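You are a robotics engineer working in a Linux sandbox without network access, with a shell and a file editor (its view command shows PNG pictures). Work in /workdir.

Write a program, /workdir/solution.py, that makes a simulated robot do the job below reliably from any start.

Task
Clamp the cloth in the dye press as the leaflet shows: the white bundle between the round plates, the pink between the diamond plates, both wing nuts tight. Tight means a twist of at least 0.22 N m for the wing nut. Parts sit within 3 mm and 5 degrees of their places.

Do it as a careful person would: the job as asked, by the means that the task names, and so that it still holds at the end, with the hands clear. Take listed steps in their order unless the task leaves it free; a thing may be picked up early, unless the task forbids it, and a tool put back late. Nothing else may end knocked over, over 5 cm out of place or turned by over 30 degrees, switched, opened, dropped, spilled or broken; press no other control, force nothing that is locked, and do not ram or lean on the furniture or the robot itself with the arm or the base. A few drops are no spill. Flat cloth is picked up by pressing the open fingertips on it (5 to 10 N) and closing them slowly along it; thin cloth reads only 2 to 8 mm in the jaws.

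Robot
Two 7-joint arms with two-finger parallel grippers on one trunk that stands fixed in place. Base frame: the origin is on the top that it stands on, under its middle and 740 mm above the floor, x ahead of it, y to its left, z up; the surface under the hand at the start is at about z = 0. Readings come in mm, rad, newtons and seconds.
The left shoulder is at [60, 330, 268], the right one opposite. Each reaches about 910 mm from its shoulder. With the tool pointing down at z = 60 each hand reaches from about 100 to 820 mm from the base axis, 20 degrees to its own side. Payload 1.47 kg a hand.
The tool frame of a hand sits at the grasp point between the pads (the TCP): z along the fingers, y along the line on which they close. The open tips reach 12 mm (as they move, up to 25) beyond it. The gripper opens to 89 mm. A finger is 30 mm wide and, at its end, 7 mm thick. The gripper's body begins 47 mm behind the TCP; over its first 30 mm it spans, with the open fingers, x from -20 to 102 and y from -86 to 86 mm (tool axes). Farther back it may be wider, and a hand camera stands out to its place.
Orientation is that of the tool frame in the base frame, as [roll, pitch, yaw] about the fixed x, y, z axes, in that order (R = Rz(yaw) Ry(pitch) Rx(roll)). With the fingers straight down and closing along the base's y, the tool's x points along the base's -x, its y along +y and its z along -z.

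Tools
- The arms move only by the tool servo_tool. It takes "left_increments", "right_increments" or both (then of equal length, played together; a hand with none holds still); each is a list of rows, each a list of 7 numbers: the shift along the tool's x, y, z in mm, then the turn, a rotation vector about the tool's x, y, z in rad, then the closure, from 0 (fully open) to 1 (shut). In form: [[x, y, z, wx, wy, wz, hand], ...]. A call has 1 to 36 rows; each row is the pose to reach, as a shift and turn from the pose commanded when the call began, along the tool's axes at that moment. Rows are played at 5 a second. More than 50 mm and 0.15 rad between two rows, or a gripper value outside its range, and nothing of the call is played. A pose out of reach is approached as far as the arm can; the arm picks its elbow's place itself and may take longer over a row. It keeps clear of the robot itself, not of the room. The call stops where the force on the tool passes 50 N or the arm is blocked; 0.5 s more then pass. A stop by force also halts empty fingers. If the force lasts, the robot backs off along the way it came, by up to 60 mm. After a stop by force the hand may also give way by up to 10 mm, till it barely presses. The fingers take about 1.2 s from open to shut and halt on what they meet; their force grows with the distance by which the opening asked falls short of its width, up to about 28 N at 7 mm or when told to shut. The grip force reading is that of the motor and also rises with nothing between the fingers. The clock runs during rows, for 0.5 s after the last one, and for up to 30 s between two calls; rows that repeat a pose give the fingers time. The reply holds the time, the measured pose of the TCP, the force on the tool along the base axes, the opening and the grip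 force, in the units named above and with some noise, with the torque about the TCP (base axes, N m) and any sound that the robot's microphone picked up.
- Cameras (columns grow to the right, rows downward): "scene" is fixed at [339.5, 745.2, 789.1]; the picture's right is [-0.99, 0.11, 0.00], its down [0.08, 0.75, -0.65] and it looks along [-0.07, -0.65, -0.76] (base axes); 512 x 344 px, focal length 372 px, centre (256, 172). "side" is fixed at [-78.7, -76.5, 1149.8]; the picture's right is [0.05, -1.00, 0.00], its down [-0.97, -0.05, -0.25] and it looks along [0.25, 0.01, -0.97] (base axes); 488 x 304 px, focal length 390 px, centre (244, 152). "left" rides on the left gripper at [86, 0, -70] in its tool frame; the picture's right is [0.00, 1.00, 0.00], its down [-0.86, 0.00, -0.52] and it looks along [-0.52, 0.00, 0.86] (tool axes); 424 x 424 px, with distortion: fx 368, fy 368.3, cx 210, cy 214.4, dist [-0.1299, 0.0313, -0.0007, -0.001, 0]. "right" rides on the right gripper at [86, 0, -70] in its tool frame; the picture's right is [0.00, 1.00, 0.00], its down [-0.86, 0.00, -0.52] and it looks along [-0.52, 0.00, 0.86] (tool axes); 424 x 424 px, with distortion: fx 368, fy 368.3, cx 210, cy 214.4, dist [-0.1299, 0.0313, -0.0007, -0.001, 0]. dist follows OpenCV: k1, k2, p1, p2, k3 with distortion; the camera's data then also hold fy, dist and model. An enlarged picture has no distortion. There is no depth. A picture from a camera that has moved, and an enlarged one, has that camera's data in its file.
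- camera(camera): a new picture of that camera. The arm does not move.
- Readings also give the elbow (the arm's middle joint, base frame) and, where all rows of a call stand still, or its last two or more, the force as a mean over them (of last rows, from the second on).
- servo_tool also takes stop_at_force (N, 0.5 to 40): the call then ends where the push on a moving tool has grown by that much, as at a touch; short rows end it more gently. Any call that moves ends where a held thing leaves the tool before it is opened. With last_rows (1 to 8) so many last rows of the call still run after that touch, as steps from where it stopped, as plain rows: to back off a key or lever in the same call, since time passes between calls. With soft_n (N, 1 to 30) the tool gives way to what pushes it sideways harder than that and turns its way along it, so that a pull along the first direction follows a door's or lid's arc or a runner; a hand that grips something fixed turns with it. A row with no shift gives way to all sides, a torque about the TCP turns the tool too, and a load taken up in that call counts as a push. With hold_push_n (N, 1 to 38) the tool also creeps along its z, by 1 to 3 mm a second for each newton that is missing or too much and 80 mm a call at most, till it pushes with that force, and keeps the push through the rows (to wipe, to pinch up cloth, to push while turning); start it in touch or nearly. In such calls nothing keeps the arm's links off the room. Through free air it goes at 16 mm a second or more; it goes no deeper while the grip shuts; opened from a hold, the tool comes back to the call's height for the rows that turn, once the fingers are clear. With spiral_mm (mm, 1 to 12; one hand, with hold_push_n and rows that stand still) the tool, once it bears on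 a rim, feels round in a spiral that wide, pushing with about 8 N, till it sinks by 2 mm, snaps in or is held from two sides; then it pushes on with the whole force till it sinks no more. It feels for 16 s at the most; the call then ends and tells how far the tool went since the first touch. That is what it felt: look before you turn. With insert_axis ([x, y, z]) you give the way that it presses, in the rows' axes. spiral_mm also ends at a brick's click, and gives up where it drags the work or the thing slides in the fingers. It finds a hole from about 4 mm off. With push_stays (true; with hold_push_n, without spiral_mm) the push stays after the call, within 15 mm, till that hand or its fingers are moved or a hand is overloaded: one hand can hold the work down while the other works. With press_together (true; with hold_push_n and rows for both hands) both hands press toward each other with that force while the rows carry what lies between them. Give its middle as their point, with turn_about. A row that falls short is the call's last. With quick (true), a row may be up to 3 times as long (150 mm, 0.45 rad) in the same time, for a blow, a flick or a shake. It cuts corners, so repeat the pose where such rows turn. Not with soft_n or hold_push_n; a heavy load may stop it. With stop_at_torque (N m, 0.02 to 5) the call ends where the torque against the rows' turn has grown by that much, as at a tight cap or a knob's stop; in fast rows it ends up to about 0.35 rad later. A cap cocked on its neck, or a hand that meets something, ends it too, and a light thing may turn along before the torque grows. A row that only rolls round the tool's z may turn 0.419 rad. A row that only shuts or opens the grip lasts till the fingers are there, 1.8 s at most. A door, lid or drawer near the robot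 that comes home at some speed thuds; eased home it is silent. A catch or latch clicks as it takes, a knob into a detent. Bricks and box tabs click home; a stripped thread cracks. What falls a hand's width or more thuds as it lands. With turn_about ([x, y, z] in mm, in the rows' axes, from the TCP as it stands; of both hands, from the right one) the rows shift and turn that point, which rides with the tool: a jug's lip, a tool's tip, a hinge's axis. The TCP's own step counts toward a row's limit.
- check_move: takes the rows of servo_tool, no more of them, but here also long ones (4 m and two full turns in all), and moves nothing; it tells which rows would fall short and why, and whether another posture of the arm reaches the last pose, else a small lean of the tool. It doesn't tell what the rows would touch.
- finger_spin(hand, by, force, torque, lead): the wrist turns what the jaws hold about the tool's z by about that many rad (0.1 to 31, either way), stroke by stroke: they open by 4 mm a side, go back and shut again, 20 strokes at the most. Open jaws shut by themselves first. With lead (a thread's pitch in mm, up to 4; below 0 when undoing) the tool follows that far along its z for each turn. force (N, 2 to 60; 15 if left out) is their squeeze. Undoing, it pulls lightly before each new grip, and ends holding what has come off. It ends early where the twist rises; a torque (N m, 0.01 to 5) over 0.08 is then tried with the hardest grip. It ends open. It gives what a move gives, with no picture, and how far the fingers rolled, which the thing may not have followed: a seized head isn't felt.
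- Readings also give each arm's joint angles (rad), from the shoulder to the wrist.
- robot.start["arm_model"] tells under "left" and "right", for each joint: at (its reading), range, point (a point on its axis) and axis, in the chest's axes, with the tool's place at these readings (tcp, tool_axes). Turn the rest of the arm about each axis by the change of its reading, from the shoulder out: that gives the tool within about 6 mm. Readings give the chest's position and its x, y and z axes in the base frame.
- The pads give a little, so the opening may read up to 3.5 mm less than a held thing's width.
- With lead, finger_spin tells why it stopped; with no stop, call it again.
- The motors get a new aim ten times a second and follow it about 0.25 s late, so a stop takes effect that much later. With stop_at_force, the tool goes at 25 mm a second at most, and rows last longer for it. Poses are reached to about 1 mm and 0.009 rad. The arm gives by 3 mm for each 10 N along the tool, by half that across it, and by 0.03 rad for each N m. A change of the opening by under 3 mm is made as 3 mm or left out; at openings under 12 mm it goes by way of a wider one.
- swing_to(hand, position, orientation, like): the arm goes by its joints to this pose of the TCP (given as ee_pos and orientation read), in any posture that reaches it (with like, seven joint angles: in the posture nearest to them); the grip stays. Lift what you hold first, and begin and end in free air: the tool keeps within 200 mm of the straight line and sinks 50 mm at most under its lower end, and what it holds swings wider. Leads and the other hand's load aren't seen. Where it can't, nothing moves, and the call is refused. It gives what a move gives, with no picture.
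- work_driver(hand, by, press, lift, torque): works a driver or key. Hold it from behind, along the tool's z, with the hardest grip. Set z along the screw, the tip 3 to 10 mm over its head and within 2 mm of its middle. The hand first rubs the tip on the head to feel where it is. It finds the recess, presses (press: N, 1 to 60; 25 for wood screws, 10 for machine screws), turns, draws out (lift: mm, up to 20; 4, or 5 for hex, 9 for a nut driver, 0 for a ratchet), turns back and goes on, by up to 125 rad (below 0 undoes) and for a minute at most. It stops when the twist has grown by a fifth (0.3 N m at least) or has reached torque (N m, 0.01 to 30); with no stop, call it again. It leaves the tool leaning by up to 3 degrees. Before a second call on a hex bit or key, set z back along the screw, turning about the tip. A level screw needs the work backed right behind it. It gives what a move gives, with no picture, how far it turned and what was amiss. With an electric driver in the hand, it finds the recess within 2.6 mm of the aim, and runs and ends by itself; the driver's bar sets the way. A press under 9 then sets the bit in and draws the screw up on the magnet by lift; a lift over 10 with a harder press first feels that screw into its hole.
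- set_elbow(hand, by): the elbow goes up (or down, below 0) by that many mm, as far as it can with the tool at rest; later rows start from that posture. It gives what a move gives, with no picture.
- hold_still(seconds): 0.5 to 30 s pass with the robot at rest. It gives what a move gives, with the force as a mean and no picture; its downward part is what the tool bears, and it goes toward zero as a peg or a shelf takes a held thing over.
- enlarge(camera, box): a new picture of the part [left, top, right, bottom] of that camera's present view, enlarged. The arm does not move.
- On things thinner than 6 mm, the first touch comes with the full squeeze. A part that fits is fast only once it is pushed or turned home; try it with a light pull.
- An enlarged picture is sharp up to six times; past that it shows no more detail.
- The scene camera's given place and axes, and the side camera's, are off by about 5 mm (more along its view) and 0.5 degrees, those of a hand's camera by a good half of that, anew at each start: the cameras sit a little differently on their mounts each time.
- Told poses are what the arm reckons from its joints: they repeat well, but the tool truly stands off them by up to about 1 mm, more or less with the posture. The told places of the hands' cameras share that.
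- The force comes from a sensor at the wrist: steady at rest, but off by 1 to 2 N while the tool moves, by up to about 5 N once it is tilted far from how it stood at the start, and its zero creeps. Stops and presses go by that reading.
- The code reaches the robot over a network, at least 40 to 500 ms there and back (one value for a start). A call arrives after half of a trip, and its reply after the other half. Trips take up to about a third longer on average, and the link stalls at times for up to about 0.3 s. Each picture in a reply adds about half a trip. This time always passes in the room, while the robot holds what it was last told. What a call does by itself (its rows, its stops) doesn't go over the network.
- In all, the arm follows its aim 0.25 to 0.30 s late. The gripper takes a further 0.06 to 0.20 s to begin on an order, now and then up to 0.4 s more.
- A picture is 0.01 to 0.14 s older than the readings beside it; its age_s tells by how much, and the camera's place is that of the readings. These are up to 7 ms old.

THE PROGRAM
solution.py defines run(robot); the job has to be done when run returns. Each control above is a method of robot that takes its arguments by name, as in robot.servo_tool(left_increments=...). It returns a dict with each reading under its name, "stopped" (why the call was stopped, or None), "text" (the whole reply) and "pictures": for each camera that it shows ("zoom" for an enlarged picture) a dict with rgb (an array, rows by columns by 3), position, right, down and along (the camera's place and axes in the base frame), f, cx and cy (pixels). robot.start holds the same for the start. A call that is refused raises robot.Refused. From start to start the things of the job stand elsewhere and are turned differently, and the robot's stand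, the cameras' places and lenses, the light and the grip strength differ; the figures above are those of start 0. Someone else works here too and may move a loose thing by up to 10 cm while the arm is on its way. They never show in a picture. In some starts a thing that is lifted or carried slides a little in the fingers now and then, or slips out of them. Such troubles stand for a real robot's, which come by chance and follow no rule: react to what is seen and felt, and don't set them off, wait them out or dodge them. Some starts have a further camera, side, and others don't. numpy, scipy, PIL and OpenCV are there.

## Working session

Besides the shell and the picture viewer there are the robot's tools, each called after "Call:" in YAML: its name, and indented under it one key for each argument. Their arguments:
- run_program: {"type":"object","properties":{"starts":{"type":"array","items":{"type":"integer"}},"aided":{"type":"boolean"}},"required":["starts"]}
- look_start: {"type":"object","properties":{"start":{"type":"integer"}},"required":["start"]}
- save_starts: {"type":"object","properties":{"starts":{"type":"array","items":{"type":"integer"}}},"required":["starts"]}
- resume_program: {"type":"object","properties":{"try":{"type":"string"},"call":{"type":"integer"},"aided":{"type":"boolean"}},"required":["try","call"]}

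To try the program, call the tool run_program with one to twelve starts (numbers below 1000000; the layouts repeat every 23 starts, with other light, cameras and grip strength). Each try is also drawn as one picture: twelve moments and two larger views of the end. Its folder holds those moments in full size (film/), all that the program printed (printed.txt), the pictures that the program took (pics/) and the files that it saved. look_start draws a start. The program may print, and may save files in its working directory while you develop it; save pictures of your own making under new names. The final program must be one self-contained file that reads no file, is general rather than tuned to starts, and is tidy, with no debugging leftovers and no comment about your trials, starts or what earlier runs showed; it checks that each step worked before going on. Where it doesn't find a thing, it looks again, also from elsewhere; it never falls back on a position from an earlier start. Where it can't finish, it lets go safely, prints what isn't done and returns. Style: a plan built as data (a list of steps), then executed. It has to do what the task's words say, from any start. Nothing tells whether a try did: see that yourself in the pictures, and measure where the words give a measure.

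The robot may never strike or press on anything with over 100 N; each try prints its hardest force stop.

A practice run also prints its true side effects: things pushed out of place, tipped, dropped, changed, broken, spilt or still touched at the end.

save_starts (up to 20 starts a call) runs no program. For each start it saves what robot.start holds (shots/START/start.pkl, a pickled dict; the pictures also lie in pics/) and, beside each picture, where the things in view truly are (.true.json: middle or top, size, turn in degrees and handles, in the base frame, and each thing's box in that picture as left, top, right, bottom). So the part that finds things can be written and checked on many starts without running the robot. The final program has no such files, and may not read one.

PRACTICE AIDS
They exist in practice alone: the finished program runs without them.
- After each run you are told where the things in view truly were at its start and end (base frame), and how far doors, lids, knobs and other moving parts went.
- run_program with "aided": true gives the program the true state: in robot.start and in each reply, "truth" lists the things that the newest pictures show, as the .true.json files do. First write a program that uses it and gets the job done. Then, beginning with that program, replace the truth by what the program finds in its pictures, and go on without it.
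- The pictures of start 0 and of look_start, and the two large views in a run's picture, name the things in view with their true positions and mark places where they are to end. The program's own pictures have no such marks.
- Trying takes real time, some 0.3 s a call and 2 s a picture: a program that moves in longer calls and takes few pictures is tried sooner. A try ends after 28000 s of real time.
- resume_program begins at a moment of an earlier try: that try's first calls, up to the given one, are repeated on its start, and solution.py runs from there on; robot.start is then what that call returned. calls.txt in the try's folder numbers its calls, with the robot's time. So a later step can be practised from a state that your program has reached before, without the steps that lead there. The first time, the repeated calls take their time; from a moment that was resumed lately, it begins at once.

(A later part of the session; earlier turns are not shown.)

```bash
cd /workdir; cat src/a_head.py src/b_vision.py
```

```text
"""Clamp two cloth bundles in the dye press, in the order of the leaflet.

Lengths are in mm, angles in rad. A part's pose is a 4x4 matrix with its origin in the middle of the
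part's underside and x along its length. A hand's pose is [x, y, z, yaw, tilt]: yaw is the heading of
its camera, and tilt turns it about the line on which the jaws close, lifting the camera's side.
"""
from dataclasses import dataclass
from functools import lru_cache
from itertools import islice, product

import cv2
import numpy as np
from scipy import ndimage
from scipy.optimize import least_squares
from scipy.spatial.transform import Rotation

PI = np.pi

# The press and its surroundings
BASE_TOP = 11.0
STUD_TOP = 118.0
STUD_OFFSET = 68.0
THREAD_START = 110.0
THREAD_PITCH = 1.25
NUT_SEAT = 103.0
SNUG_TORQUE = 0.14
TIGHT_TORQUE = 0.33     # 0.22 N m, and a margin for friction and the sensor
MAT_SQUARE = 50.0
LEAFLET_SIZE = (193.0, 420.0, 265.0)
CLUTTER_HEIGHT = 86.0

# The robot
SHOULDERS = {"left": np.array([60.0, 330.0, 268.0]), "right": np.array([60.0, -330.0, 268.0])}
POST_TOP = 108.0
CAMERA_PLACE = (86.0, 0.0, -70.0)
FULL_GAP = 88.9
PAD_HALF_WIDTH = 15.5
TRAVEL_HEIGHT = 168.0


class Trouble(Exception):
    """A move or a check went wrong; the step may be tried again."""


# ---------------------------------------------------------------------------------------- geometry

def shift(x=0.0, y=0.0, z=0.0):
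    matrix = np.eye(4)
    matrix[:3, 3] = x, y, z
    return matrix


def turn(axis, angle):
    i, j = {"x": (1, 2), "y": (2, 0), "z": (0, 1)}[axis]
    matrix = np.eye(4)
    matrix[i, i] = matrix[j, j] = np.cos(angle)
    matrix[j, i], matrix[i, j] = np.sin(angle), -np.sin(angle)
    return matrix


def flat_pose(x, y, yaw, z=0.0):
    return shift(x, y, z) @ turn("z", yaw)


def apply(matrix, points):
    return np.asarray(points, float) @ matrix[:3, :3].T + matrix[:3, 3]


def heading(matrix):
    return np.arctan2(matrix[1, 0], matrix[0, 0])


def wrap(value, period=2 * PI):
    return (value + period / 2) % period - period / 2


def distance(a, b):
    """Distance between two points as seen from above."""
    return float(np.hypot(a[0] - b[0], a[1] - b[1]))


def hand_frame(pose):
    return flat_pose(pose[0], pose[1], pose[3], pose[2]) @ turn("y", PI + pose[4])


def hand_pose(frame):
    return np.array([*frame[:3, 3], np.arctan2(-frame[0, 1], frame[1, 1]), np.arctan2(frame[2, 0], -frame[2, 2])])


def moved(pose, ahead=0.0, left=0.0, up=0.0, yaw=0.0):
    """A hand's pose shifted along and across its heading and upward, and turned."""
    c, s = np.cos(pose[3]), np.sin(pose[3])
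    return pose + np.array([ahead * c - left * s, ahead * s + left * c, up, yaw, 0.0])


def at_height(pose, z):
    return moved(pose, up=z - pose[2])


def backed_off(pose, by):
    """A hand's pose drawn back along its fingers."""
    return moved(pose, ahead=by * np.sin(pose[4]), up=by * np.cos(pose[4]))


def tip_reach(gap):
    """How far the fingertips reach beyond the TCP at this opening."""
    return float(np.sqrt(54.7 ** 2 - (gap / 2 - 9.3) ** 2) - 29.6)


def box_points(xs, ys, zs, spacing=1000.0):
    axes = [np.linspace(low, high, int(np.ceil(abs(high - low) / spacing)) + 1) for low, high in (xs, ys, zs)]
    return np.stack(np.meshgrid(*axes), -1).reshape(-1, 3)


def finger_boxes(gap, side):
    tip, inner = tip_reach(gap), side * gap / 2
    return [((-16, 16), (inner, inner + side * 8), (tip - 42, tip)),
            ((-14, 14), (inner, inner + side * 16), (tip - 56, tip - 9))]


def finger_points(gap, side):
    return np.vstack([box_points(*box) for box in finger_boxes(gap, side)])


def arc(radius, start=0.0, end=360.0, x=0.0, y=0.0):
    angles = np.radians(np.linspace(start, end, int(abs(end - start) / 12) + 2))
    return np.c_[x + radius * np.cos(angles), y + radius * np.sin(angles)]


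def both_halves(half):
    return np.vstack([half, -half])


def rounded_rectangle(length, width, radius):
    x, y = length / 2 - radius, width / 2 - radius
    return both_halves(np.vstack([arc(radius, -90, 0, x, -y), arc(radius, 0, 90, x, y)]))


class Shape:
    """A solid made of prisms, each given as (outlines, bottom, top, pose)."""

    def __init__(self, spacing, *prisms):
        self.faces, walls, points, tangents = [], [], [], []
        for outlines, bottom, top, pose in prisms:
            lower, upper = ([apply(pose, np.c_[o, np.full(len(o), z)]) for o in outlines] for z in (bottom, top))
            self.faces += [lower, upper]
            walls += [np.stack([a, np.roll(a, -1, 0), np.roll(b, -1, 0), b], 1) for a, b in zip(lower, upper)]
            for loop in lower + upper:
                sides = np.roll(loop, -1, 0) - loop
                lengths = np.linalg.norm(sides, axis=1)
                ends = np.cumsum(lengths)
                along = np.arange(spacing / 2, ends[-1], spacing)
                side = np.searchsorted(ends, along)
                tangents.append(sides[side] / lengths[side, None])
                points.append(loop[side] + tangents[-1] * (along - ends[side] + lengths[side])[:, None])
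        self.walls, self.points, self.tangents = np.vstack(walls), np.vstack(points), np.vstack(tangents)

    def silhouette(self, project, size):
        """The pixels that the solid covers; project takes its points to pixels."""
        def fixed_point(points):
            pixels = np.clip(project(points.reshape(-1, 3)), -4000, 4000)
            return np.round(pixels * 16).astype(np.int32).reshape(*points.shape[:-1], 2)

        mask = np.zeros(size, np.uint8)
        for face in self.faces:
            cv2.fillPoly(mask, [fixed_point(loop) for loop in face], 1, shift=4)
        for wall in fixed_point(self.walls):
            cv2.fillConvexPoly(mask, wall, 1, shift=4)
        return mask


def slab(spacing, height, *outlines):
    return Shape(spacing, (outlines, 0.0, height, np.eye(4)))


# ------------------------------------------------------------------------------------------- parts

@dataclass(frozen=True, eq=False)
class Kind:
    name: str
    colour: str
    shape: Shape
    length: float
    width: float
    height: float
    holes: int
    pivot: float = 0.0      # height at which a small part is held to stand it up from its side


STUD_HOLES = arc(4.75, x=STUD_OFFSET), arc(4.75, x=-STUD_OFFSET)
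PLATE_END = arc(12, -90, 90, STUD_OFFSET)
ROUND_OUTLINE = both_halves(np.vstack([PLATE_END, arc(26, 27.5, 152.5)]))
DIAMOND_OUTLINE = both_halves(np.vstack([PLATE_END, [(17, 12), (0, 27), (-17, 12)]]))
WING = np.array([(7, 3), (14, 5.5), (19.3, 12.6), (18, 19), (16.5, 20), (12.4, 20), (10.6, 19), (6.5, 11.8)])
NUT_SHAPE = Shape(0.8, ((arc(7.8), arc(4.1)), 0, 12, np.eye(4)), ((WING, WING * [-1, 1]), -2, 2, turn("x", PI / 2)))
BUNDLE_SHAPE = Shape(2, ((rounded_rectangle(88, 53.6, 2),), 1, 18, np.eye(4)))
BASE_SHAPE = Shape(3, ((rounded_rectangle(190, 80, 10),), BASE_TOP - 0.5, BASE_TOP, np.eye(4)))

BASE = Kind("dye press base", "any", BASE_SHAPE, 190, 80, BASE_TOP, 0)
ROUND = Kind("round plate", "orange", slab(1.5, 9, ROUND_OUTLINE, *STUD_HOLES), 158, 52, 9, 2)
DIAMOND = Kind("diamond plate", "green", slab(1.5, 9, DIAMOND_OUTLINE, *STUD_HOLES), 158, 54, 9, 2)
WHITE = Kind("white bundle", "grey", BUNDLE_SHAPE, 88, 54, 18, 0)
PINK = Kind("pink bundle", "pink", BUNDLE_SHAPE, 88, 54, 18, 0)
BAR = Kind("clamp bar", "brown", slab(1.5, 12, rounded_rectangle(170, 32, 6), *STUD_HOLES), 170, 32, 12, 2)
WASHER = Kind("washer", "black", slab(0.8, 8, arc(11.9), arc(4.4)), 24, 24, 8, 1, pivot=4.0)
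NUT = Kind("wing nut", "brass", NUT_SHAPE, 39, 16, 20, 1, pivot=13.5)


def on_its_side(kind, roll=0.0):
    """The pose of a small part that lies on its side with its pivot above the origin."""
    return shift(z=kind.width / 2) @ turn("x", PI / 2) @ turn("z", roll) @ shift(z=-kind.pivot)


@dataclass(eq=False)
class Thing:
    kind: Kind
    pose: np.ndarray
    score: float = 1.0

    @property
    def middle(self):
        return apply(self.pose, [0, 0, self.kind.height / 2])

    @property
    def points(self):
        return apply(self.pose, self.kind.shape.points)

    @property
    def upright(self):
        return self.pose[2, 2] > 0.998

    @property
    def on_mat(self):
        """Whether it lies on the mat in one of the usual ways."""
        return self.points[:, 2].min() < 2 and (self.upright or self.kind.pivot and abs(self.pose[2, 2]) < 0.01)

    def settled(self):
        """How it is likely to lie once it is let go on the mat."""
        pose = turn("z", heading(self.pose))
        if self.kind.pivot and abs(self.pose[2, 2]) < 0.05:
            pose = turn("z", np.arctan2(self.pose[0, 2], -self.pose[1, 2])) @ on_its_side(self.kind)
        return Thing(self.kind, shift(*(self.middle - Thing(self.kind, pose).middle)[:2]) @ pose)


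# ------------------------------------------------------------------------------------------ seeing

def sample(image, pixels, outside=0.0):
    """Interpolated values of an image at an (n, m, 2) array of pixels."""
    return cv2.remap(image, pixels.astype(np.float32), None, cv2.INTER_LINEAR,
                     borderMode=cv2.BORDER_CONSTANT, borderValue=outside)


def disc(radius):
    size = 2 * int(round(radius)) + 1
    return cv2.getStructuringElement(cv2.MORPH_ELLIPSE, (size, size))


def camera_frame(picture):
    frame = shift(*picture["position"])
    axes = np.column_stack([picture["right"], picture["down"], picture["along"]])
    frame[:3, :3] = Rotation.from_matrix(axes).as_matrix()
    return frame


def nudged(pose, change, axes=np.eye(3)):
    """A pose shifted by change[:3] and turned about its origin by change[3:], along the given axes."""
    result = pose.copy()
    result[:3, :3] = Rotation.from_rotvec(axes @ change[3:6]).as_matrix() @ pose[:3, :3]
    result[:3, 3] += axes @ change[:3]
    return result


class Camera:
    """Where a camera sits on its carrier, and how the blue mat looks to it."""

    def __init__(self, mount):
        self.told_mount = self.mount = mount
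        self.mat_colours = []
        self.grid_sightings = []

    def mat_colour(self, tones):
        blue = (tones[..., 1] - tones[..., 0] > 0.22) & (tones[..., 1] > 0.05) & (tones[..., 2] > 4.0)
        if blue.mean() > 0.2:
            self.mat_colours.append(np.median(tones[blue], axis=0))
            return np.r_[np.median(self.mat_colours, axis=0)[:2], self.mat_colours[-1][2]]
        return np.median(self.mat_colours or [(-0.27, 0.19, 4.8)], axis=0)

    def calibrate(self, view):
        """Refine the mount so that the mat's lines make one square grid in all views so far."""
        pixels = view.grid_pixels()
        if len(pixels) < 300:
            return
        self.grid_sightings.append((view.carrier, view.rays(pixels[::len(pixels) // 500 + 1])))
        if len(self.grid_sightings) < 3:
            return

        def mount(x):
            return nudged(self.told_mount, x[:6] * [1, 1, 1, 0.002, 0.002, 0.002])

        def on_mat(x):
            points = [hit_plane(carrier @ mount(x), rays, 0.0) for carrier, rays in self.grid_sightings]
            return apply(flat_pose(x[6], x[7], x[8] * 0.002), np.vstack(points))[:, :2]

        def misfit(x):
            off = wrap(on_mat(x), MAT_SQUARE)
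            return np.r_[np.where(abs(off[:, 0]) < abs(off[:, 1]), off[:, 0], off[:, 1]), 0.05 * x[:6]]

        x = np.zeros(9)
        x[6:8] = -np.angle(np.exp(2j * PI * on_mat(x) / MAT_SQUARE).mean(0)) * MAT_SQUARE / (2 * PI)
        for scale in (3.0, 0.5):
            x = least_squares(misfit, x, loss="cauchy", f_scale=scale, max_nfev=40).x
        log('calib', len(self.grid_sightings), np.round(x, 2), np.median(abs(misfit(x))))  #D
        if np.median(abs(misfit(x))) < 0.8:
            self.mount = mount(x)


def hit_plane(frame, rays, z):
    directions = rays @ frame[:3, :3].T
    return frame[:3, 3] + directions * ((z - frame[2, 3]) / np.minimum(directions[:, 2:], -1e-3))


def sort_colours(red, blue, light):
    """Masks of the colours that matter, from the logarithms of red and blue over green, and of brightness."""
    warm = red - blue
    mat = (warm < -0.25) & (red > -0.55) & (red < -0.08) & (blue > 0.04) & (light > -1.15)
    reddish = (warm > 0.14) & (red > 0.04) & (blue < -0.05)
    masks = {
        "mat": mat,
        "any": ~mat & (light > -0.7),
        "grey": (abs(red) < 0.16) & (abs(blue) < 0.16) & (abs(warm) < 0.25) & (light > -1.0),
        "orange": reddish & ((light > -0.3) | (blue < -1.25 * red)),
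        "brown": reddish & (light < 0.15) & (blue > -1.25 * red),
        "green": (red < -0.06) & (blue < -0.08),
        "pink": (red > 0.16) & (blue > -0.2 * red),
        "brass": (blue < -0.16) & (red > -0.15) & (red < -0.75 * blue),
        "black": (light < -0.15) & ~mat & (abs(red) < 0.22) & (blue > -0.2),
    }
    patches, count = ndimage.label(masks["brass"] | masks["grey"] & (light > -0.3))
    glaring = ndimage.mean(masks["brass"], patches, np.arange(count + 1)) > 0.15
    masks["brass"] |= glaring[patches]
    return {name: mask.astype(np.uint8) for name, mask in masks.items()}


class View:
    """A picture, the camera's place when it was taken, and its pixels sorted by colour."""

    def __init__(self, picture, camera, carrier=np.eye(4), gap=None):
        self.camera, self.carrier = camera, carrier
        self.focal = np.array([picture["f"], picture.get("fy", picture["f"])], float)
        self.centre = np.array([picture["cx"], picture["cy"]], float) - 0.5
        self.lens = np.array(picture.get("dist", np.zeros(5)), float)
        self.rgb = cv2.GaussianBlur(np.asarray(picture["rgb"], np.float32), (0, 0), 0.8)
        self.size = self.rgb.shape[:2]
        self.hidden = np.zeros(self.size, np.uint8)
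        logs = np.log(self.rgb + 8)
        tones = np.dstack([logs[..., 0] - logs[..., 1], logs[..., 2] - logs[..., 1], logs.mean(2)])
        grey = camera.mat_colour(tones) + [0.3, -0.23, 0.0]
        red, blue, light = np.moveaxis(tones - grey, 2, 0).astype(np.float32)
        self.warmth = red - blue
        self.colours = sort_colours(red, blue, light)
        if gap is not None:
            for side in (-1, 1):
                self.hide(cv2.dilate(self.hull(apply(carrier, finger_points(gap, side))), disc(3)))

    @property
    def frame(self):
        return self.carrier @ self.camera.mount

    def hide(self, mask):
        self.hidden = self.hidden | mask
        self.colours = {name: colour & (1 - mask) for name, colour in self.colours.items()}

    def project(self, points):
        frame = self.frame
        local = (np.asarray(points, float) - frame[:3, 3]) @ frame[:3, :3]
        x, y = np.moveaxis(local[..., :2] / np.maximum(local[..., 2:], 1.0), -1, 0)
        k1, k2, p1, p2, _ = self.lens
        r2 = np.minimum(x * x + y * y, 1.5)
        scale = 1 + k1 * r2 + k2 * r2 * r2 + 2 * p1 * np.clip(y, -1, 1) + 2 * p2 * np.clip(x, -1, 1)
        return np.stack([x * scale + p2 * r2, y * scale + p1 * r2], -1) * self.focal + self.centre

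    def rays(self, pixels):
< truncated lines 383-482 >
... its outline and stops there (up to 1), and the share of mat round it."""
    inside = view.silhouette(kind.shape, pose)
    width = np.clip(3 * view.pixels_per_mm(pose[:3, 3]), 3, 12)
    ring = (cv2.dilate(inside, disc(width + 1)) > cv2.dilate(inside, disc(1))) & (view.hidden == 0)
    core = (cv2.erode(inside, disc(1)) > 0) & (view.hidden == 0)
    if core.sum() < 8 or ring.sum() < 8:
        return 0.0, 0.0
    own = view.colours[kind.colour]
    return float(own[core].mean() - own[ring].mean()), float(view.colours["mat"][ring].mean())


class Chart:
    """A raster over the table."""

    def __init__(self, cell, low=(-140, -840), high=(760, 840)):
        self.cell, self.low = cell, np.array(low, float)
        self.xy = np.stack(np.meshgrid(*(np.arange(a, b, cell, dtype=float) for a, b in zip(low, high))), -1)
        self.size = self.xy.shape[:2]

    def pixels(self, points):
        return (points[..., :2] - self.low) / self.cell

    def points(self, z):
        return np.dstack([self.xy, np.full(self.size, z)])

    def footprint(self, shape, pose):
        return shape.silhouette(lambda points: self.pixels(apply(pose, points)), self.size)

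    def cells(self, points):
        columns, rows = np.moveaxis(np.round(self.pixels(points)).astype(int), -1, 0)
        return np.clip(rows, 0, self.size[0] - 1), np.clip(columns, 0, self.size[1] - 1)

    def read(self, raster, points):
        return raster[self.cells(points)]


def footprint_matches(view, mask, height, kernels, least):
    """Places where the mask, seen from above, best matches one of the kernels, each with that kernel's index."""
    rows, columns = np.nonzero(mask[::3, ::3])
    if len(rows) < 4:
        return []
    spread = np.clip(hit_plane(view.frame, view.rays(3 * np.c_[columns, rows]), height)[:, :2], (-140, -840), (720, 840))
    margin = 1.5 * len(kernels[0])
    chart = Chart(3, spread.min(0) - margin, spread.max(0) + margin)
    above = sample(mask + np.float32(0.4) * view.hidden, view.project(chart.points(height)), outside=0.4)
    scores = np.array([cv2.filter2D(above, -1, kernel.astype(np.float32)) for kernel in kernels])
    best = scores.max(axis=0)
    peaks = sorted(np.argwhere((best > least) & (best == cv2.dilate(best, disc(7)))), key=lambda p: -best[tuple(p)])
    return [(np.r_[chart.xy[row, column], height], scores[:, row, column].argmax()) for row, column in peaks[:6]]


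def large_part_guesses(view, kind, mask):
    radius = 3 * int(kind.length / 6 + 7)
    stencil = Chart(3, (-radius, -radius), (radius + 1, radius + 1))
    yaws, kernels = np.arange(0, PI, PI / 24), []
    for yaw in yaws:
        inside = stencil.footprint(kind.shape, turn("z", yaw))
        core, ring = cv2.erode(inside, disc(1)), cv2.dilate(inside, disc(3)) - inside
        kernels.append(core / core.sum() - ring / ring.sum())
    for place, index in footprint_matches(view, mask, kind.height, kernels, 0.52):
        yield [flat_pose(*place[:2], yaws[index])]


def small_part_guesses(view, kind, mask):
    """For each spot of about the right size, the likeliest ways in which a small part may stand or lie."""
    yaws = np.arange(0, 2 * PI, PI / 9)
    if kind is NUT:
        families = [(np.eye(4), yaws[:9])] + [(on_its_side(kind, roll), yaws) for roll in (0.0, -0.32, 0.32)]
    else:
        families = [(np.eye(4), yaws[:1]), (on_its_side(kind), yaws[:9])]
    away = np.linalg.norm(Chart(3, (-30, -30), (31, 31)).xy, axis=2)
    core, ring = away < 11, (away > kind.length / 2 + 4) & (away < kind.length / 2 + 11)

    def centroid(pixels):
        rows, columns = np.nonzero(pixels)
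        return hit_plane(view.frame, view.rays([columns.mean(), rows.mean()]), 8.0)[0] if len(rows) else place

    for place, _ in footprint_matches(view, mask, 8.0, [core / core.sum() - ring / ring.sum()], 0.3):
        spot = mask & view.hull(place + np.pad(arc(kind.length / 2 + 6), ((0, 0), (0, 1))))
        middle = centroid(spot)

        def centred(pose):
            pose = shift(*middle[:2]) @ pose
            return shift(*(middle - centroid(view.silhouette(kind.shape, pose)))) @ pose

        def overlap(pose):
            drawn = view.silhouette(kind.shape, pose)
            return np.count_nonzero(drawn & spot) / np.count_nonzero(drawn | spot)

        if spot.sum() > 20:
            yield [max((centred(turn("z", yaw) @ rest) for yaw in turns), key=overlap) for rest, turns in families]


def detect(view, kind, ignore=0):
    """The things of one kind that lie on the mat in this view, outside the pixels to ignore."""
    mask = view.colours[kind.colour] & (1 - ignore)
    things = []
    for guesses in (small_part_guesses if kind.pivot else large_part_guesses)(view, kind, mask):
        tried = []
        for guess in guesses:
            pose, support = fit([view], kind, guess, search=3.0 if kind.pivot else 7.0)
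            filled, on_mat = likeness(view, kind, pose)
            seen = view.shows(apply(pose, kind.shape.points)).mean()
            if on_mat > 0.25 and seen > (0.9 if kind.pivot else 0.7):
                tried.append(Thing(kind, pose, (filled + support) / 2 - 0.3 * (1 - seen)))
        things += sorted(tried, key=lambda thing: -thing.score)[:1]
    return [thing for thing in things if thing.score > 0.68]


class Hunt:
    """The search of several views for a part that may lie in any way, among things already known."""
    CELL = 2.5

    def __init__(self, views, kind, known):
        self.views, self.kind, self.clues = views, kind, []
        for view in views:
            own = view.colours[kind.colour] > 0
            covered, explained = view.hidden > 0, np.zeros(view.size, bool)
            for thing in sorted(known, key=lambda thing: thing.middle[2]):
                inside = view.silhouette(thing.kind.shape, thing.pose)
                alike = own[inside > 0].sum() > 0.3 * inside.sum()
                explained[(cv2.dilate(inside, disc(3)) if alike else inside) > 0] = alike
                covered |= (inside > 0) & (thing.middle[2] > 22)
            self.clues.append((own & ~explained, own & explained, covered & ~own))

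    def agreement(self, pose):
        """How well the part, at this pose, accounts for the pixels of its colour that nothing else explains."""
        matched = total = 0.0
        for view, (new, shared, covered) in zip(self.views, self.clues):
            inside = view.silhouette(self.kind.shape, pose)
            near = cv2.dilate(inside, disc(10)) > inside
            inside = inside > 0
            matched += new[inside].sum() + 0.5 * shared[inside].sum()
            total += inside.sum() - 0.3 * shared[inside].sum() - 0.8 * covered[inside].sum() + new[near].sum()
        return matched / max(total, 1.0)

    def likelihood(self, points):
        """For each point, how much it looks like a piece of the part from all sides."""
        possible, evidence = 1.0, 0.0
        for view, (new, shared, covered) in zip(self.views, self.clues):
            pixels = view.project(points)
            allowed, seen = (cv2.dilate(np.float32(image), disc(1)) for image in (new | shared | covered, new + 0.4 * shared))
            possible *= 0.3 + 0.7 * sample(allowed, pixels, outside=1.0)
            evidence += sample(seen, pixels)
        return possible * evidence / len(self.views)

    def guesses(self, place, floor):
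        """Likely poses near a place, by a random search; floor gives the height of what is known at any point."""
        chart = Chart(self.CELL, place[:2] - 190, place[:2] + 190)
        ground = floor(chart.xy) - 2
        field = np.dstack([self.likelihood(chart.points(z)) * (z >= ground) for z in np.arange(0, 150, self.CELL)])
        field = np.pad(field.transpose(1, 0, 2), 1)
        origin = np.r_[chart.low, 0] - self.CELL
        half = np.array([self.kind.length, self.kind.width, self.kind.height]) / 2
        edge = self.kind.shape.points[::len(self.kind.shape.points) // 70] - [0, 0, half[2]]
        probes = np.vstack([edge * (1 - 1 / half), edge * (1 + 6 / half)])
        weights = np.repeat([1.0, -0.6], len(edge))
        random = np.random.default_rng(0)

        def scores(values, middles, turns):
            points = middles[:, None] + np.einsum("nij,pj->npi", turns.as_matrix(), probes)
            cells = np.clip(np.round((points - origin) / self.CELL).astype(int), 0, np.array(field.shape) - 1)
            return values[tuple(np.moveaxis(cells, 2, 0))] @ weights

        coarse, fine = (ndimage.gaussian_filter(field, sigma) for sigma in (1.2, 0.5))
        labels, count = ndimage.label(coarse > 0.55 * coarse.max())
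        sizes = ndimage.sum(coarse ** 2, labels, np.arange(1, count + 1))
        for label in np.repeat(np.argsort(-sizes)[:3] + 1, 3):
            middles = origin + self.CELL * random.choice(np.argwhere(labels == label), 3000)
            angles = random.uniform(-PI, PI, (3000, 3))
            angles[:, :2] *= random.uniform(0, 1, (3000, 2)) ** 3
            turns = Rotation.from_euler("xyz", angles)
            for spread in np.geomspace(7.0, 0.5, 14):
                best = np.repeat(np.argsort(-scores(coarse if spread > 2 else fine, middles, turns))[:40], 20)
                steps = spread * random.normal(size=(800, 6)) * random.uniform(size=(800, 1))
                middles = middles[best] + steps[:, :3]
                turns = turns[best] * Rotation.from_rotvec(steps[:, 3:] / half[[1, 0, 0]])
            best = int(np.argmax(scores(fine, middles, turns)))
            pose = shift(*middles[best])
            pose[:3, :3] = turns[best].as_matrix()
            yield pose @ turn("x", PI * (pose[2, 2] < 0 and self.kind is not NUT)) @ shift(z=-half[2])

    def find(self, place, floor):
        """The part, or None. It is taken to lie plainly on the mat unless another pose fits clearly better."""
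        def refined(poses, freedom):
            poses = poses + [fit(self.views, self.kind, pose, freedom, 3.0)[0] for pose in poses]
            return [Thing(self.kind, pose, self.agreement(pose)) for pose in poses]

        things = refined([thing.pose for view in self.views for thing in detect(view, self.kind)], ON_A_PLANE)
        if all(thing.score < 0.8 for thing in things):
            things += refined(list(self.guesses(place, floor)), (3, 3, 3, 0.1, 0.1, 0.1))
        best = max(things, key=lambda thing: thing.score + 0.08 * thing.on_mat, default=None)
        for t in sorted(things, key=lambda t: -t.score)[:3] + [best] * bool(best): log('  hunt', t.kind.name, np.round(t.middle, 1), np.round(Rotation.from_matrix(t.pose[:3, :3]).as_euler('xyz', degrees=True)), round(t.score, 2), bool(t.on_mat))  #D
        for view in self.views * bool(best): draw(view, 'hunt', best.points)  #D
        return best if best and best.score > 0.45 else None


def match_curves(view, curves, search):
    """The level shift, up to search, that lays curves best on the picture's edges, and how well (up to 1)."""
    points = np.vstack([(curve[1:] + curve[:-1]) / 2 for curve in curves])
    along = np.vstack([np.diff(view.project(curve), axis=0) for curve in curves])
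    normals = along[:, ::-1] * [1, -1] / np.linalg.norm(along, axis=1, keepdims=True)
    scale = view.pixels_per_mm(points[0])
    offset = np.zeros(3)
    for radius, step, blur in ((search, 0.3, max(0.2 * scale, 0.5)), (0.5, 0.05, 0.4)):
        image = cv2.GaussianBlur(view.rgb, (0, 0), blur)
        offsets = offset + box_points((-radius, radius), (-radius, radius), (0, 0), step)
        pixels = view.project(points + offsets[:, None])
        gx, gy = (sample(cv2.Sobel(image, -1, *order, scale=1 / 8), pixels) for order in ((1, 0), (0, 1)))
        across = np.linalg.norm(gx * normals[:, :1] + gy * normals[:, 1:], axis=2)
        total = np.sqrt((gx ** 2 + gy ** 2).sum(2))
        scores = ((across / (total + 1e-3)) ** 4 * total / (total + 5)).mean(1)
        offset = offsets[np.argmax(scores)]
    log('stud', np.round(offset, 2), round(scores.max(), 2)); draw(view, 'stud', points + offset)  #D
    return offset, scores.max() * (view.shows(points + offset).mean() > 0.9)


def ring(pose, radius, z, start=0.0, end=360.0):
    return apply(pose, np.insert(arc(radius, start, end), 2, z, axis=1))


def find_stud(view, expected, search):
    """The place of a stud's tip near the expected one, by the edges of its end and sides, or None."""
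    toward = view.frame[:2, 3] - expected[:2]
    facing = flat_pose(expected[0], expected[1], np.arctan2(toward[1], toward[0]), STUD_TOP)
    curves = [ring(facing, 3.0, 0.0), ring(facing, 4.0, -1.0, 90, 270)]
    curves += [apply(facing, np.linspace((0, side, -1), (0, side, -14), 14)) for side in (-4, 4)]
    offset, score = match_curves(view, curves, search)
    return facing[:3, 3] + offset if score > 0.36 else None


def washer_shows(view, seat):
    """Whether a washer lies at this pose on the bar: its rim is an edge, and its top is less brown than the bar."""
    _, edge = match_curves(view, [ring(seat, WASHER.width / 2, WASHER.height)], 1.0)
    top = np.vstack([ring(seat, radius, WASHER.height) for radius in (7, 9, 10.5)])
    bar = apply(seat, box_points((-30, -22), (-10, 10), (0, 0), 3))
    top, bar = (np.median(sample(view.warmth, view.project(points)[None])) for points in (top, bar))
    log('WASHER', round(edge, 2), round(top, 2), round(bar, 2))  #D
    return edge + 0.05 > np.clip(top / max(bar, 0.1), 0.35, 0.8)


def centred_on_edges(view, kind, pose, search):
    """A box-like part's pose, shifted so that all its visible edges match, whatever the colours beside them."""
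    points = apply(pose, kind.shape.points)
    along = kind.shape.tangents @ pose[:3, :3].T
    facing = (np.cross(along, pose[:3, 2]) * (view.frame[:3, 3] - points)).sum(1) > 25
    visible = (facing | (kind.shape.points[:, 2] == kind.height)) & view.shows(points)
    offset, _ = match_curves(view, np.stack([points - along, points + along], 1)[visible], search)
    return shift(*offset) @ pose


def find_leaflet(chart, bare):
    """The pose of the middle of the leaflet's front edge, from where the mat is seen to be bare."""
    depth, width, _ = LEAFLET_SIZE
    stencil = Chart(chart.cell, (-280, -280), (281, 281))
    found = []
    for yaw in np.radians(np.arange(-30, 31, 1.5)):
        x, y, _ = np.moveaxis(apply(turn("z", -yaw), stencil.points(0.0)), 2, 0)
        inside = (x > 0) & (x < 0.6 * depth) & (abs(y) < width / 2)
        rim = inside & ((x < 16) | (abs(y) > width / 2 - 16))
        ring = (x > -16) & (x < 0.3 * depth) & (abs(y) < width / 2 + 16) & ~inside
        kernel = ring / ring.sum() - rim / rim.sum() - inside / inside.sum()
        scores = cv2.filter2D(bare.astype(np.float32), -1, kernel.astype(np.float32))
        scores[(chart.xy[..., 0] < 250) | (chart.xy[..., 0] > 620)] = -1
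        best = np.unravel_index(np.argmax(scores), scores.shape)
        found.append((scores[best], *chart.xy[best], yaw))
    log('leaflet', np.round(max(found), 2))  #D
    return flat_pose(*max(found)[1:])
```

```bash
cd /workdir; sed -n 136,242p src/b_vision.py; cat src/c_arm.py
```

```text
        return np.stack([x * scale + p2 * r2, y * scale + p1 * r2], -1) * self.focal + self.centre

    def rays(self, pixels):
        plain = ((np.asarray(pixels, float) - self.centre) / self.focal).reshape(-1, 1, 2)
        plain = cv2.undistortPoints(plain, np.eye(3), self.lens).reshape(-1, 2)
        return np.c_[plain, np.ones(len(plain))]

    def pixels_per_mm(self, point):
        return self.focal[0] / max((point - self.frame[:3, 3]) @ self.frame[:3, 2], 1.0)

    def shows(self, points):
        return sample(self.hidden, self.project(points)[None], outside=1)[0] == 0

    def hull(self, points):
        corners = cv2.convexHull(np.clip(np.round(self.project(points)), -4000, 4000).astype(np.int32))
        return cv2.fillConvexPoly(np.zeros(self.size, np.uint8), corners, 1)

    def silhouette(self, shape, pose, scale=1):
        size = self.size[0] * scale, self.size[1] * scale
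        return shape.silhouette(lambda points: self.project(apply(pose, points)) * scale, size)

    def grid_pixels(self):
        """Points along the middle of the mat's pale lines."""
        image = np.log(self.rgb[..., :2].mean(2) + 4)
        gx, gy, xx, xy, yy = (ndimage.gaussian_filter(image, 1.3, order=order, truncate=6)
                              for order in ((0, 1), (1, 0), (0, 2), (1, 1), (2, 0)))
        across = (xx + yy) / 2 - np.hypot((xx - yy) / 2, xy)
        angle = 0.5 * np.arctan2(2 * xy, xx - yy) + PI / 2
        offset = -(gx * np.cos(angle) + gy * np.sin(angle)) / np.minimum(across, -1e-9)
        mat = cv2.erode(cv2.morphologyEx(self.colours["mat"], cv2.MORPH_CLOSE, disc(2)), disc(5))
        ridge = (mat > 0) & (across < -0.008) & (abs(offset) < 0.55) & (abs(xx + yy - across) < -0.3 * across)
        rows, columns = np.nonzero(ridge)
        return np.c_[columns + (offset * np.cos(angle))[ridge], rows + (offset * np.sin(angle))[ridge]]


def find_edges(view, kind, pose, reach):
    """Match a part's outline to the picture's edges, up to reach pixels away.

    Gives the outline's visible points, their outward normals, the matched pixels and the edges' strengths.
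    """
    shape = kind.shape
    pixels = view.project(apply(pose, shape.points))
    along = view.project(apply(pose, shape.points + 0.1 * shape.tangents)) - pixels
    normals = along[:, ::-1] * [1, -1] / np.maximum(np.linalg.norm(along, axis=1, keepdims=True), 1e-9)
    ahead, behind = sample(view.silhouette(shape, pose, 2), 2 * np.stack([pixels + normals, pixels - normals]))
    keep = (ahead != behind) & view.shows(apply(pose, shape.points))
    keep &= np.all((pixels > 4) & (pixels < np.array(view.size[::-1]) - 5), axis=1)
    normals = np.where((ahead > behind)[:, None], -normals, normals)[keep]
    if not keep.any():
        return shape.points[keep], normals, pixels[keep], np.zeros(0)
    steps = np.arange(-reach - 2, reach + 3)
    lines = pixels[keep, None] + steps[:, None] * normals[:, None]
    rgb = sample(view.rgb, lines)
    own = sample(view.colours[kind.colour].astype(np.float32), lines)
    covered = sample(view.hidden, lines, outside=1)
    contrast = np.linalg.norm(rgb[:, 3:-1] - rgb[:, 1:-3], axis=2)
    strength = contrast / (contrast + 15) * own[:, :-4] * (1 - 0.7 * own[:, 4:]) * (1 - covered[:, 4:])
    best = np.argmax(strength * (1 - 0.3 * (steps[2:-2] / reach) ** 2), axis=1)
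    index = np.arange(len(best))
    before, peak, after = (contrast[index, np.clip(best + k, 0, 2 * reach)] for k in (-1, 0, 1))
    fraction = np.clip(0.5 * (after - before) / np.maximum(2 * peak - before - after, 1e-3), -1, 1)
    found = pixels[keep] + (best - reach + fraction)[:, None] * normals
    return shape.points[keep], normals, found, strength[index, best]


ON_A_PLANE = (20, 20, 0, 0, 0, 0.5)


def fit(views, kind, start, freedom=ON_A_PLANE, search=6.0, axes=np.eye(3)):
    """Fit a part's pose to pictures; freedom is how far it may shift along and turn about the axes.

    Gives the pose and the share of the visible outline that lies on edges.
    """
    freedom = np.array(freedom, float)
    x, support = np.zeros(6), 0.0

    def pose_at(y):
        return nudged(start, y * freedom, axes)

    def offsets(y, matches):
        pose = pose_at(y)
        return np.concatenate([((view.project(apply(pose, points)) - found) * normals).sum(1)
                               for view, (points, normals, found, _) in zip(views, matches)])

    widest = search * max(view.pixels_per_mm(start[:3, 3]) for view in views)
    for share in (1.0, 0.7, 0.4, 0.2, 0.0, 0.0):
        reach = int(np.clip(widest * share, 3, 60))
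        matches = [find_edges(view, kind, pose_at(x), reach) for view in views]
        strength = np.concatenate([match[3] for match in matches])
        if (strength > 0.08).sum() < 12:
            return pose_at(x), 0.0
        for _ in range(3):
            errors = offsets(x, matches)
            slopes = np.column_stack([(offsets(x + 1e-3 * step, matches) - errors) / 1e-3 for step in np.eye(6)])
            weights = strength * (strength > 0.08) / (1 + (errors / (0.3 * reach)) ** 2)
            weights *= 150 / weights.sum()
            x -= np.linalg.solve(slopes.T * weights @ slopes + np.eye(6), slopes.T * weights @ errors + x)
        support = np.mean((abs(offsets(x, matches)) < 1.8) & (strength > 0.08))
    return pose_at(x), float(support)


def likeness(view, kind, pose):
    """How well a part's colour fills its outline and stops there (up to 1), and the share of mat round it."""
    inside = view.silhouette(kind.shape, pose)
    width = np.clip(3 * view.pixels_per_mm(pose[:3, 3]), 3, 12)
    ring = (cv2.dilate(inside, disc(width + 1)) > cv2.dilate(inside, disc(1))) & (view.hidden == 0)
    core = (cv2.erode(inside, disc(1)) > 0) & (view.hidden == 0)
# ------------------------------------------------------------------------------------------ moving

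def between(start, goal, step, turn_step=0.13):
    """Evenly spaced hand poses after start, up to goal."""
    change = goal - start
    count = max(np.linalg.norm(change[:3]) / step, np.linalg.norm(change[3:]) / turn_step, 1.0)
    return list(np.linspace(start, goal, int(np.ceil(count)) + 1)[1:])


class Arm:
    """One arm, its gripper and its camera."""

    def __init__(self, robot, side):
        self.robot, self.side, self.shoulder = robot, side, SHOULDERS[side]
        self.outward = np.sign(self.shoulder[1])
        self.reply = robot.start
        self.aim = self.frame
        self.opening = self.gap
        self.held = None
        self.other = None
        mount = np.linalg.inv(self.frame) @ camera_frame(robot.start["pictures"][side])
        mount[:3, 3] = CAMERA_PLACE
        self.camera = Camera(mount)
        self.lens = View(robot.start["pictures"][side], self.camera)

    def reading(self, name):
        return np.array(self.reply[f"{self.side}_{name}"], float)

    @property
    def gap(self):
        return float(self.reading("finger_gap"))

    @property
    def frame(self):
        frame = shift(*self.reading("ee_pos"))
        frame[:3, :3] = Rotation.from_euler("xyz", self.reading("orientation")).as_matrix()
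        return frame

    @property
    def pose(self):
        """The pose last asked for, with its yaw counted the way the wrist is wound."""
        pose = hand_pose(self.aim)
        wound = self.bearing(pose) + PI + self.outward * self.reading("joint angles")[6]
        pose[3] = wound + wrap(pose[3] - wound)
        return pose

    def wrist(self, pose):
        """Where the wrist stands for this pose, and how far its last joint is wound from the middle."""
        frame = hand_frame(pose)
        x, y, _ = apply(np.linalg.inv(frame), self.shoulder)
        wind = np.arctan2(-y, -x)
        return apply(frame, [-76 * np.cos(wind), -76 * np.sin(wind), -247]), wind

    def bearing(self, pose):
        return np.arctan2(pose[1] - self.shoulder[1], pose[0] - self.shoulder[0])

    def unwound(self, pose):
        """The same pose, with its yaw counted so that the wrist stays within its range."""
        wound = self.bearing(pose) + PI + self.wrist(pose)[1]
        return moved(pose, yaw=wound + wrap(pose[3] - wound) - pose[3])

    def strain(self, pose):
        """0 for an easy pose, more near the arm's limits, infinite beyond them."""
        wrist, wind = self.wrist(pose)
        stretch = np.linalg.norm(wrist - self.shoulder)
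        if not 148 < stretch < 640 or abs(wind) > 3.0 or distance(wrist, self.shoulder) < 85:
            return np.inf
        return max(0, 185 - stretch) / 30 + max(0, stretch - 580) / 40 + max(0, abs(wind) - 2.3) * 3

    def route(self, start, goal, level):
        """Poses that lead up to a level, across in a curve round the arm's own foot, and down to the goal."""
        goal = self.unwound(goal)
        first, last = at_height(start, max(level, start[2])), at_height(goal, max(level, goal[2]))
        nearest = min(260.0, distance(first, self.shoulder), distance(last, self.shoulder))
        corners = [start, first]
        if abs(self.bearing(first) - self.bearing(last)) > 2.0:
            corners.append(np.r_[self.shoulder[:2] + [280, 0], (first[2:] + last[2:]) / 2])
        for pose in between(corners[-1], last, 80.0, 0.39):
            out = pose[:2] - self.shoulder[:2]
            corners.append(np.r_[self.shoulder[:2] + out * max(1.0, nearest / np.linalg.norm(out)), pose[2:]])
        corners.append(goal)
        legs = [between(a, b, 42.0) for a, b in zip(corners, corners[1:]) if not np.allclose(a, b)]
        return sum(legs, []) or [goal]

    def rows(self, poses):
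        rows, last = [], np.zeros(3)
        for pose in poses:
            change = np.linalg.inv(self.aim) @ hand_frame(pose)
            vector = Rotation.from_matrix(change[:3, :3]).as_rotvec()
            other_way = vector * (1 - 2 * PI / max(np.linalg.norm(vector), 1e-9))
            last = min(vector, other_way, key=lambda v: np.linalg.norm(v - last))
            rows.append([*change[:3, 3].tolist(), *last.tolist(), float(np.clip(1 - self.opening / FULL_GAP, 0, 1))])
        return rows

    def can_follow(self, *legs):
        """Ask the robot whether the arm gets along these lists of poses without meeting itself."""
        stride = sum(map(len, legs)) // (36 - len(legs)) + 1
        poses = [pose for leg in legs for pose in leg[::-stride][::-1]]
        try:
            answer = self.robot.check_move(**{f"{self.side}_increments": self.rows(poses)})
        except self.robot.Refused as refusal:
            log('check refused', refusal)  #D
            return False
        log('check', self.side, np.round(poses[-1], 2), answer['text'][:150])  #D
        return "fall short" not in answer["text"]

    def play(self, poses, **options):
        """Follow the poses, one a row. Gives the reason if the robot stopped on the way."""
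        while poses:
            rows = np.array(self.rows(poses[:36]))
            turns = np.linalg.norm(np.diff(rows[:, 3:6], axis=0), axis=1)
            tilted = np.linalg.norm(rows[1:, 3:5], axis=1) > 0.1
            count = 1 + int(np.argmax(np.r_[tilted & (turns > 0.148), True]))
            self.reply = self.robot.servo_tool(**{f"{self.side}_increments": rows[:count].tolist()}, **options)
            self.aim = hand_frame(poses[count - 1])
            log('  play', self.side[0], self.reply['clock'], count, np.round(poses[count - 1], 2), 'err', np.round(self.frame[:3, 3] - self.aim[:3, 3], 1), 'F', self.reading('ft_force'), 'M', self.reading('moment'), 'gap', self.gap, 'q7', self.reading('joint angles')[6], options or '', (self.reply['stopped'] or '')[:90], extra(self.reply))  #D
            stop = self.reply["stopped"]
            slack = 4 + 0.015 * np.linalg.norm(rows[count - 1, :3]) + 0.4 * np.linalg.norm(self.reading("ft_force"))
            if not stop and not self.within(slack):
                self.reply = self.robot.hold_still(seconds=1.0)
                stop = None if self.within(slack) else "it fell short"
            if stop or "hold_push_n" in options:
                self.other.reply = self.reply
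                self.aim, self.other.aim = self.frame, self.other.frame
            self.check_hold()
            if stop:
                return stop
            poses = poses[count:]
        return None

    def within(self, slack):
        """Whether the hand is this near its aim; a turn counts as it would 100 mm from the TCP."""
        miss = np.linalg.inv(self.aim) @ self.frame
        return max(np.linalg.norm(miss[:3, 3]), 100 * Rotation.from_matrix(miss[:3, :3]).magnitude()) < slack

    def check_hold(self):
        if self.held and (self.gap < min(self.opening + 1.5, 60) or "left the tool" in (self.reply["stopped"] or "")):
            kind, self.held = self.held.kind, None
            raise Trouble(f"the {kind.name} slipped out of the fingers")

    def follow(self, poses):
        stop = self.play(poses)
        if stop:
            raise Trouble(f"the {self.side} arm was stopped: {stop}")

    def line_to(self, goal, step):
        start = self.pose
        return between(start, moved(goal, yaw=start[3] + wrap(goal[3] - start[3]) - goal[3]), step)

    def move(self, goal, step=25.0):
        self.follow(self.line_to(goal, step))

    def feel(self, goal, force, step=2.0):
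        """Go straight toward the goal; True if something was touched on the way."""
        return self.play(self.line_to(goal, step), stop_at_force=force) is not None

    def set_jaws(self, opening):
        self.opening = min(opening, FULL_GAP)
        self.play([self.pose])

    def feel_round(self):
        """Press the held part on a stud's tip and circle until the hole takes it."""
        self.play([self.pose] * 3, hold_push_n=5.0, spiral_mm=4.0)
        log('SPIRAL', self.reply['stopped'], extra(self.reply))  #D

    def rest(self):
        self.reply = self.robot.hold_still(seconds=0.5)
        self.check_hold()

    def trim(self, goal):
        """In free air, take out what the hand still misses of the goal."""
        for _ in range(3):
            self.rest()
            miss = goal - hand_pose(self.frame)
            miss[3] = wrap(miss[3])
            if np.hypot(miss[0], miss[1]) < 0.3 and abs(miss[3]) < 0.004:
                return
            self.move(self.pose + miss * [0.8, 0.8, 0, 0.8, 0])

    def look(self, points=None):
        """A view from the hand's camera, enlarged round the given points if there are any."""
        self.rest()
        if not self.within(1.6):
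            self.aim = self.frame
        if points is None:
            picture = self.robot.camera(camera=self.side)["pictures"][self.side]
        else:
            pixels = self.lens.project(apply(np.linalg.inv(self.frame), points))
            limits = np.array(self.lens.size[::-1])
            size = int(np.clip(np.ptp(pixels, axis=0).max(), 72, limits.min()))
            left, top = np.clip((pixels.min(0) + pixels.max(0) - size) / 2, 0, limits - size).astype(int).tolist()
            picture = self.robot.enlarge(camera=self.side, box=[left, top, left + size, top + size])["pictures"]["zoom"]
        view = View(picture, self.camera, self.frame, self.gap)
        if points is None and len(self.camera.grid_sightings) < 10:
            self.camera.calibrate(view)
        keep(self, picture, view)  #D
        return view
```

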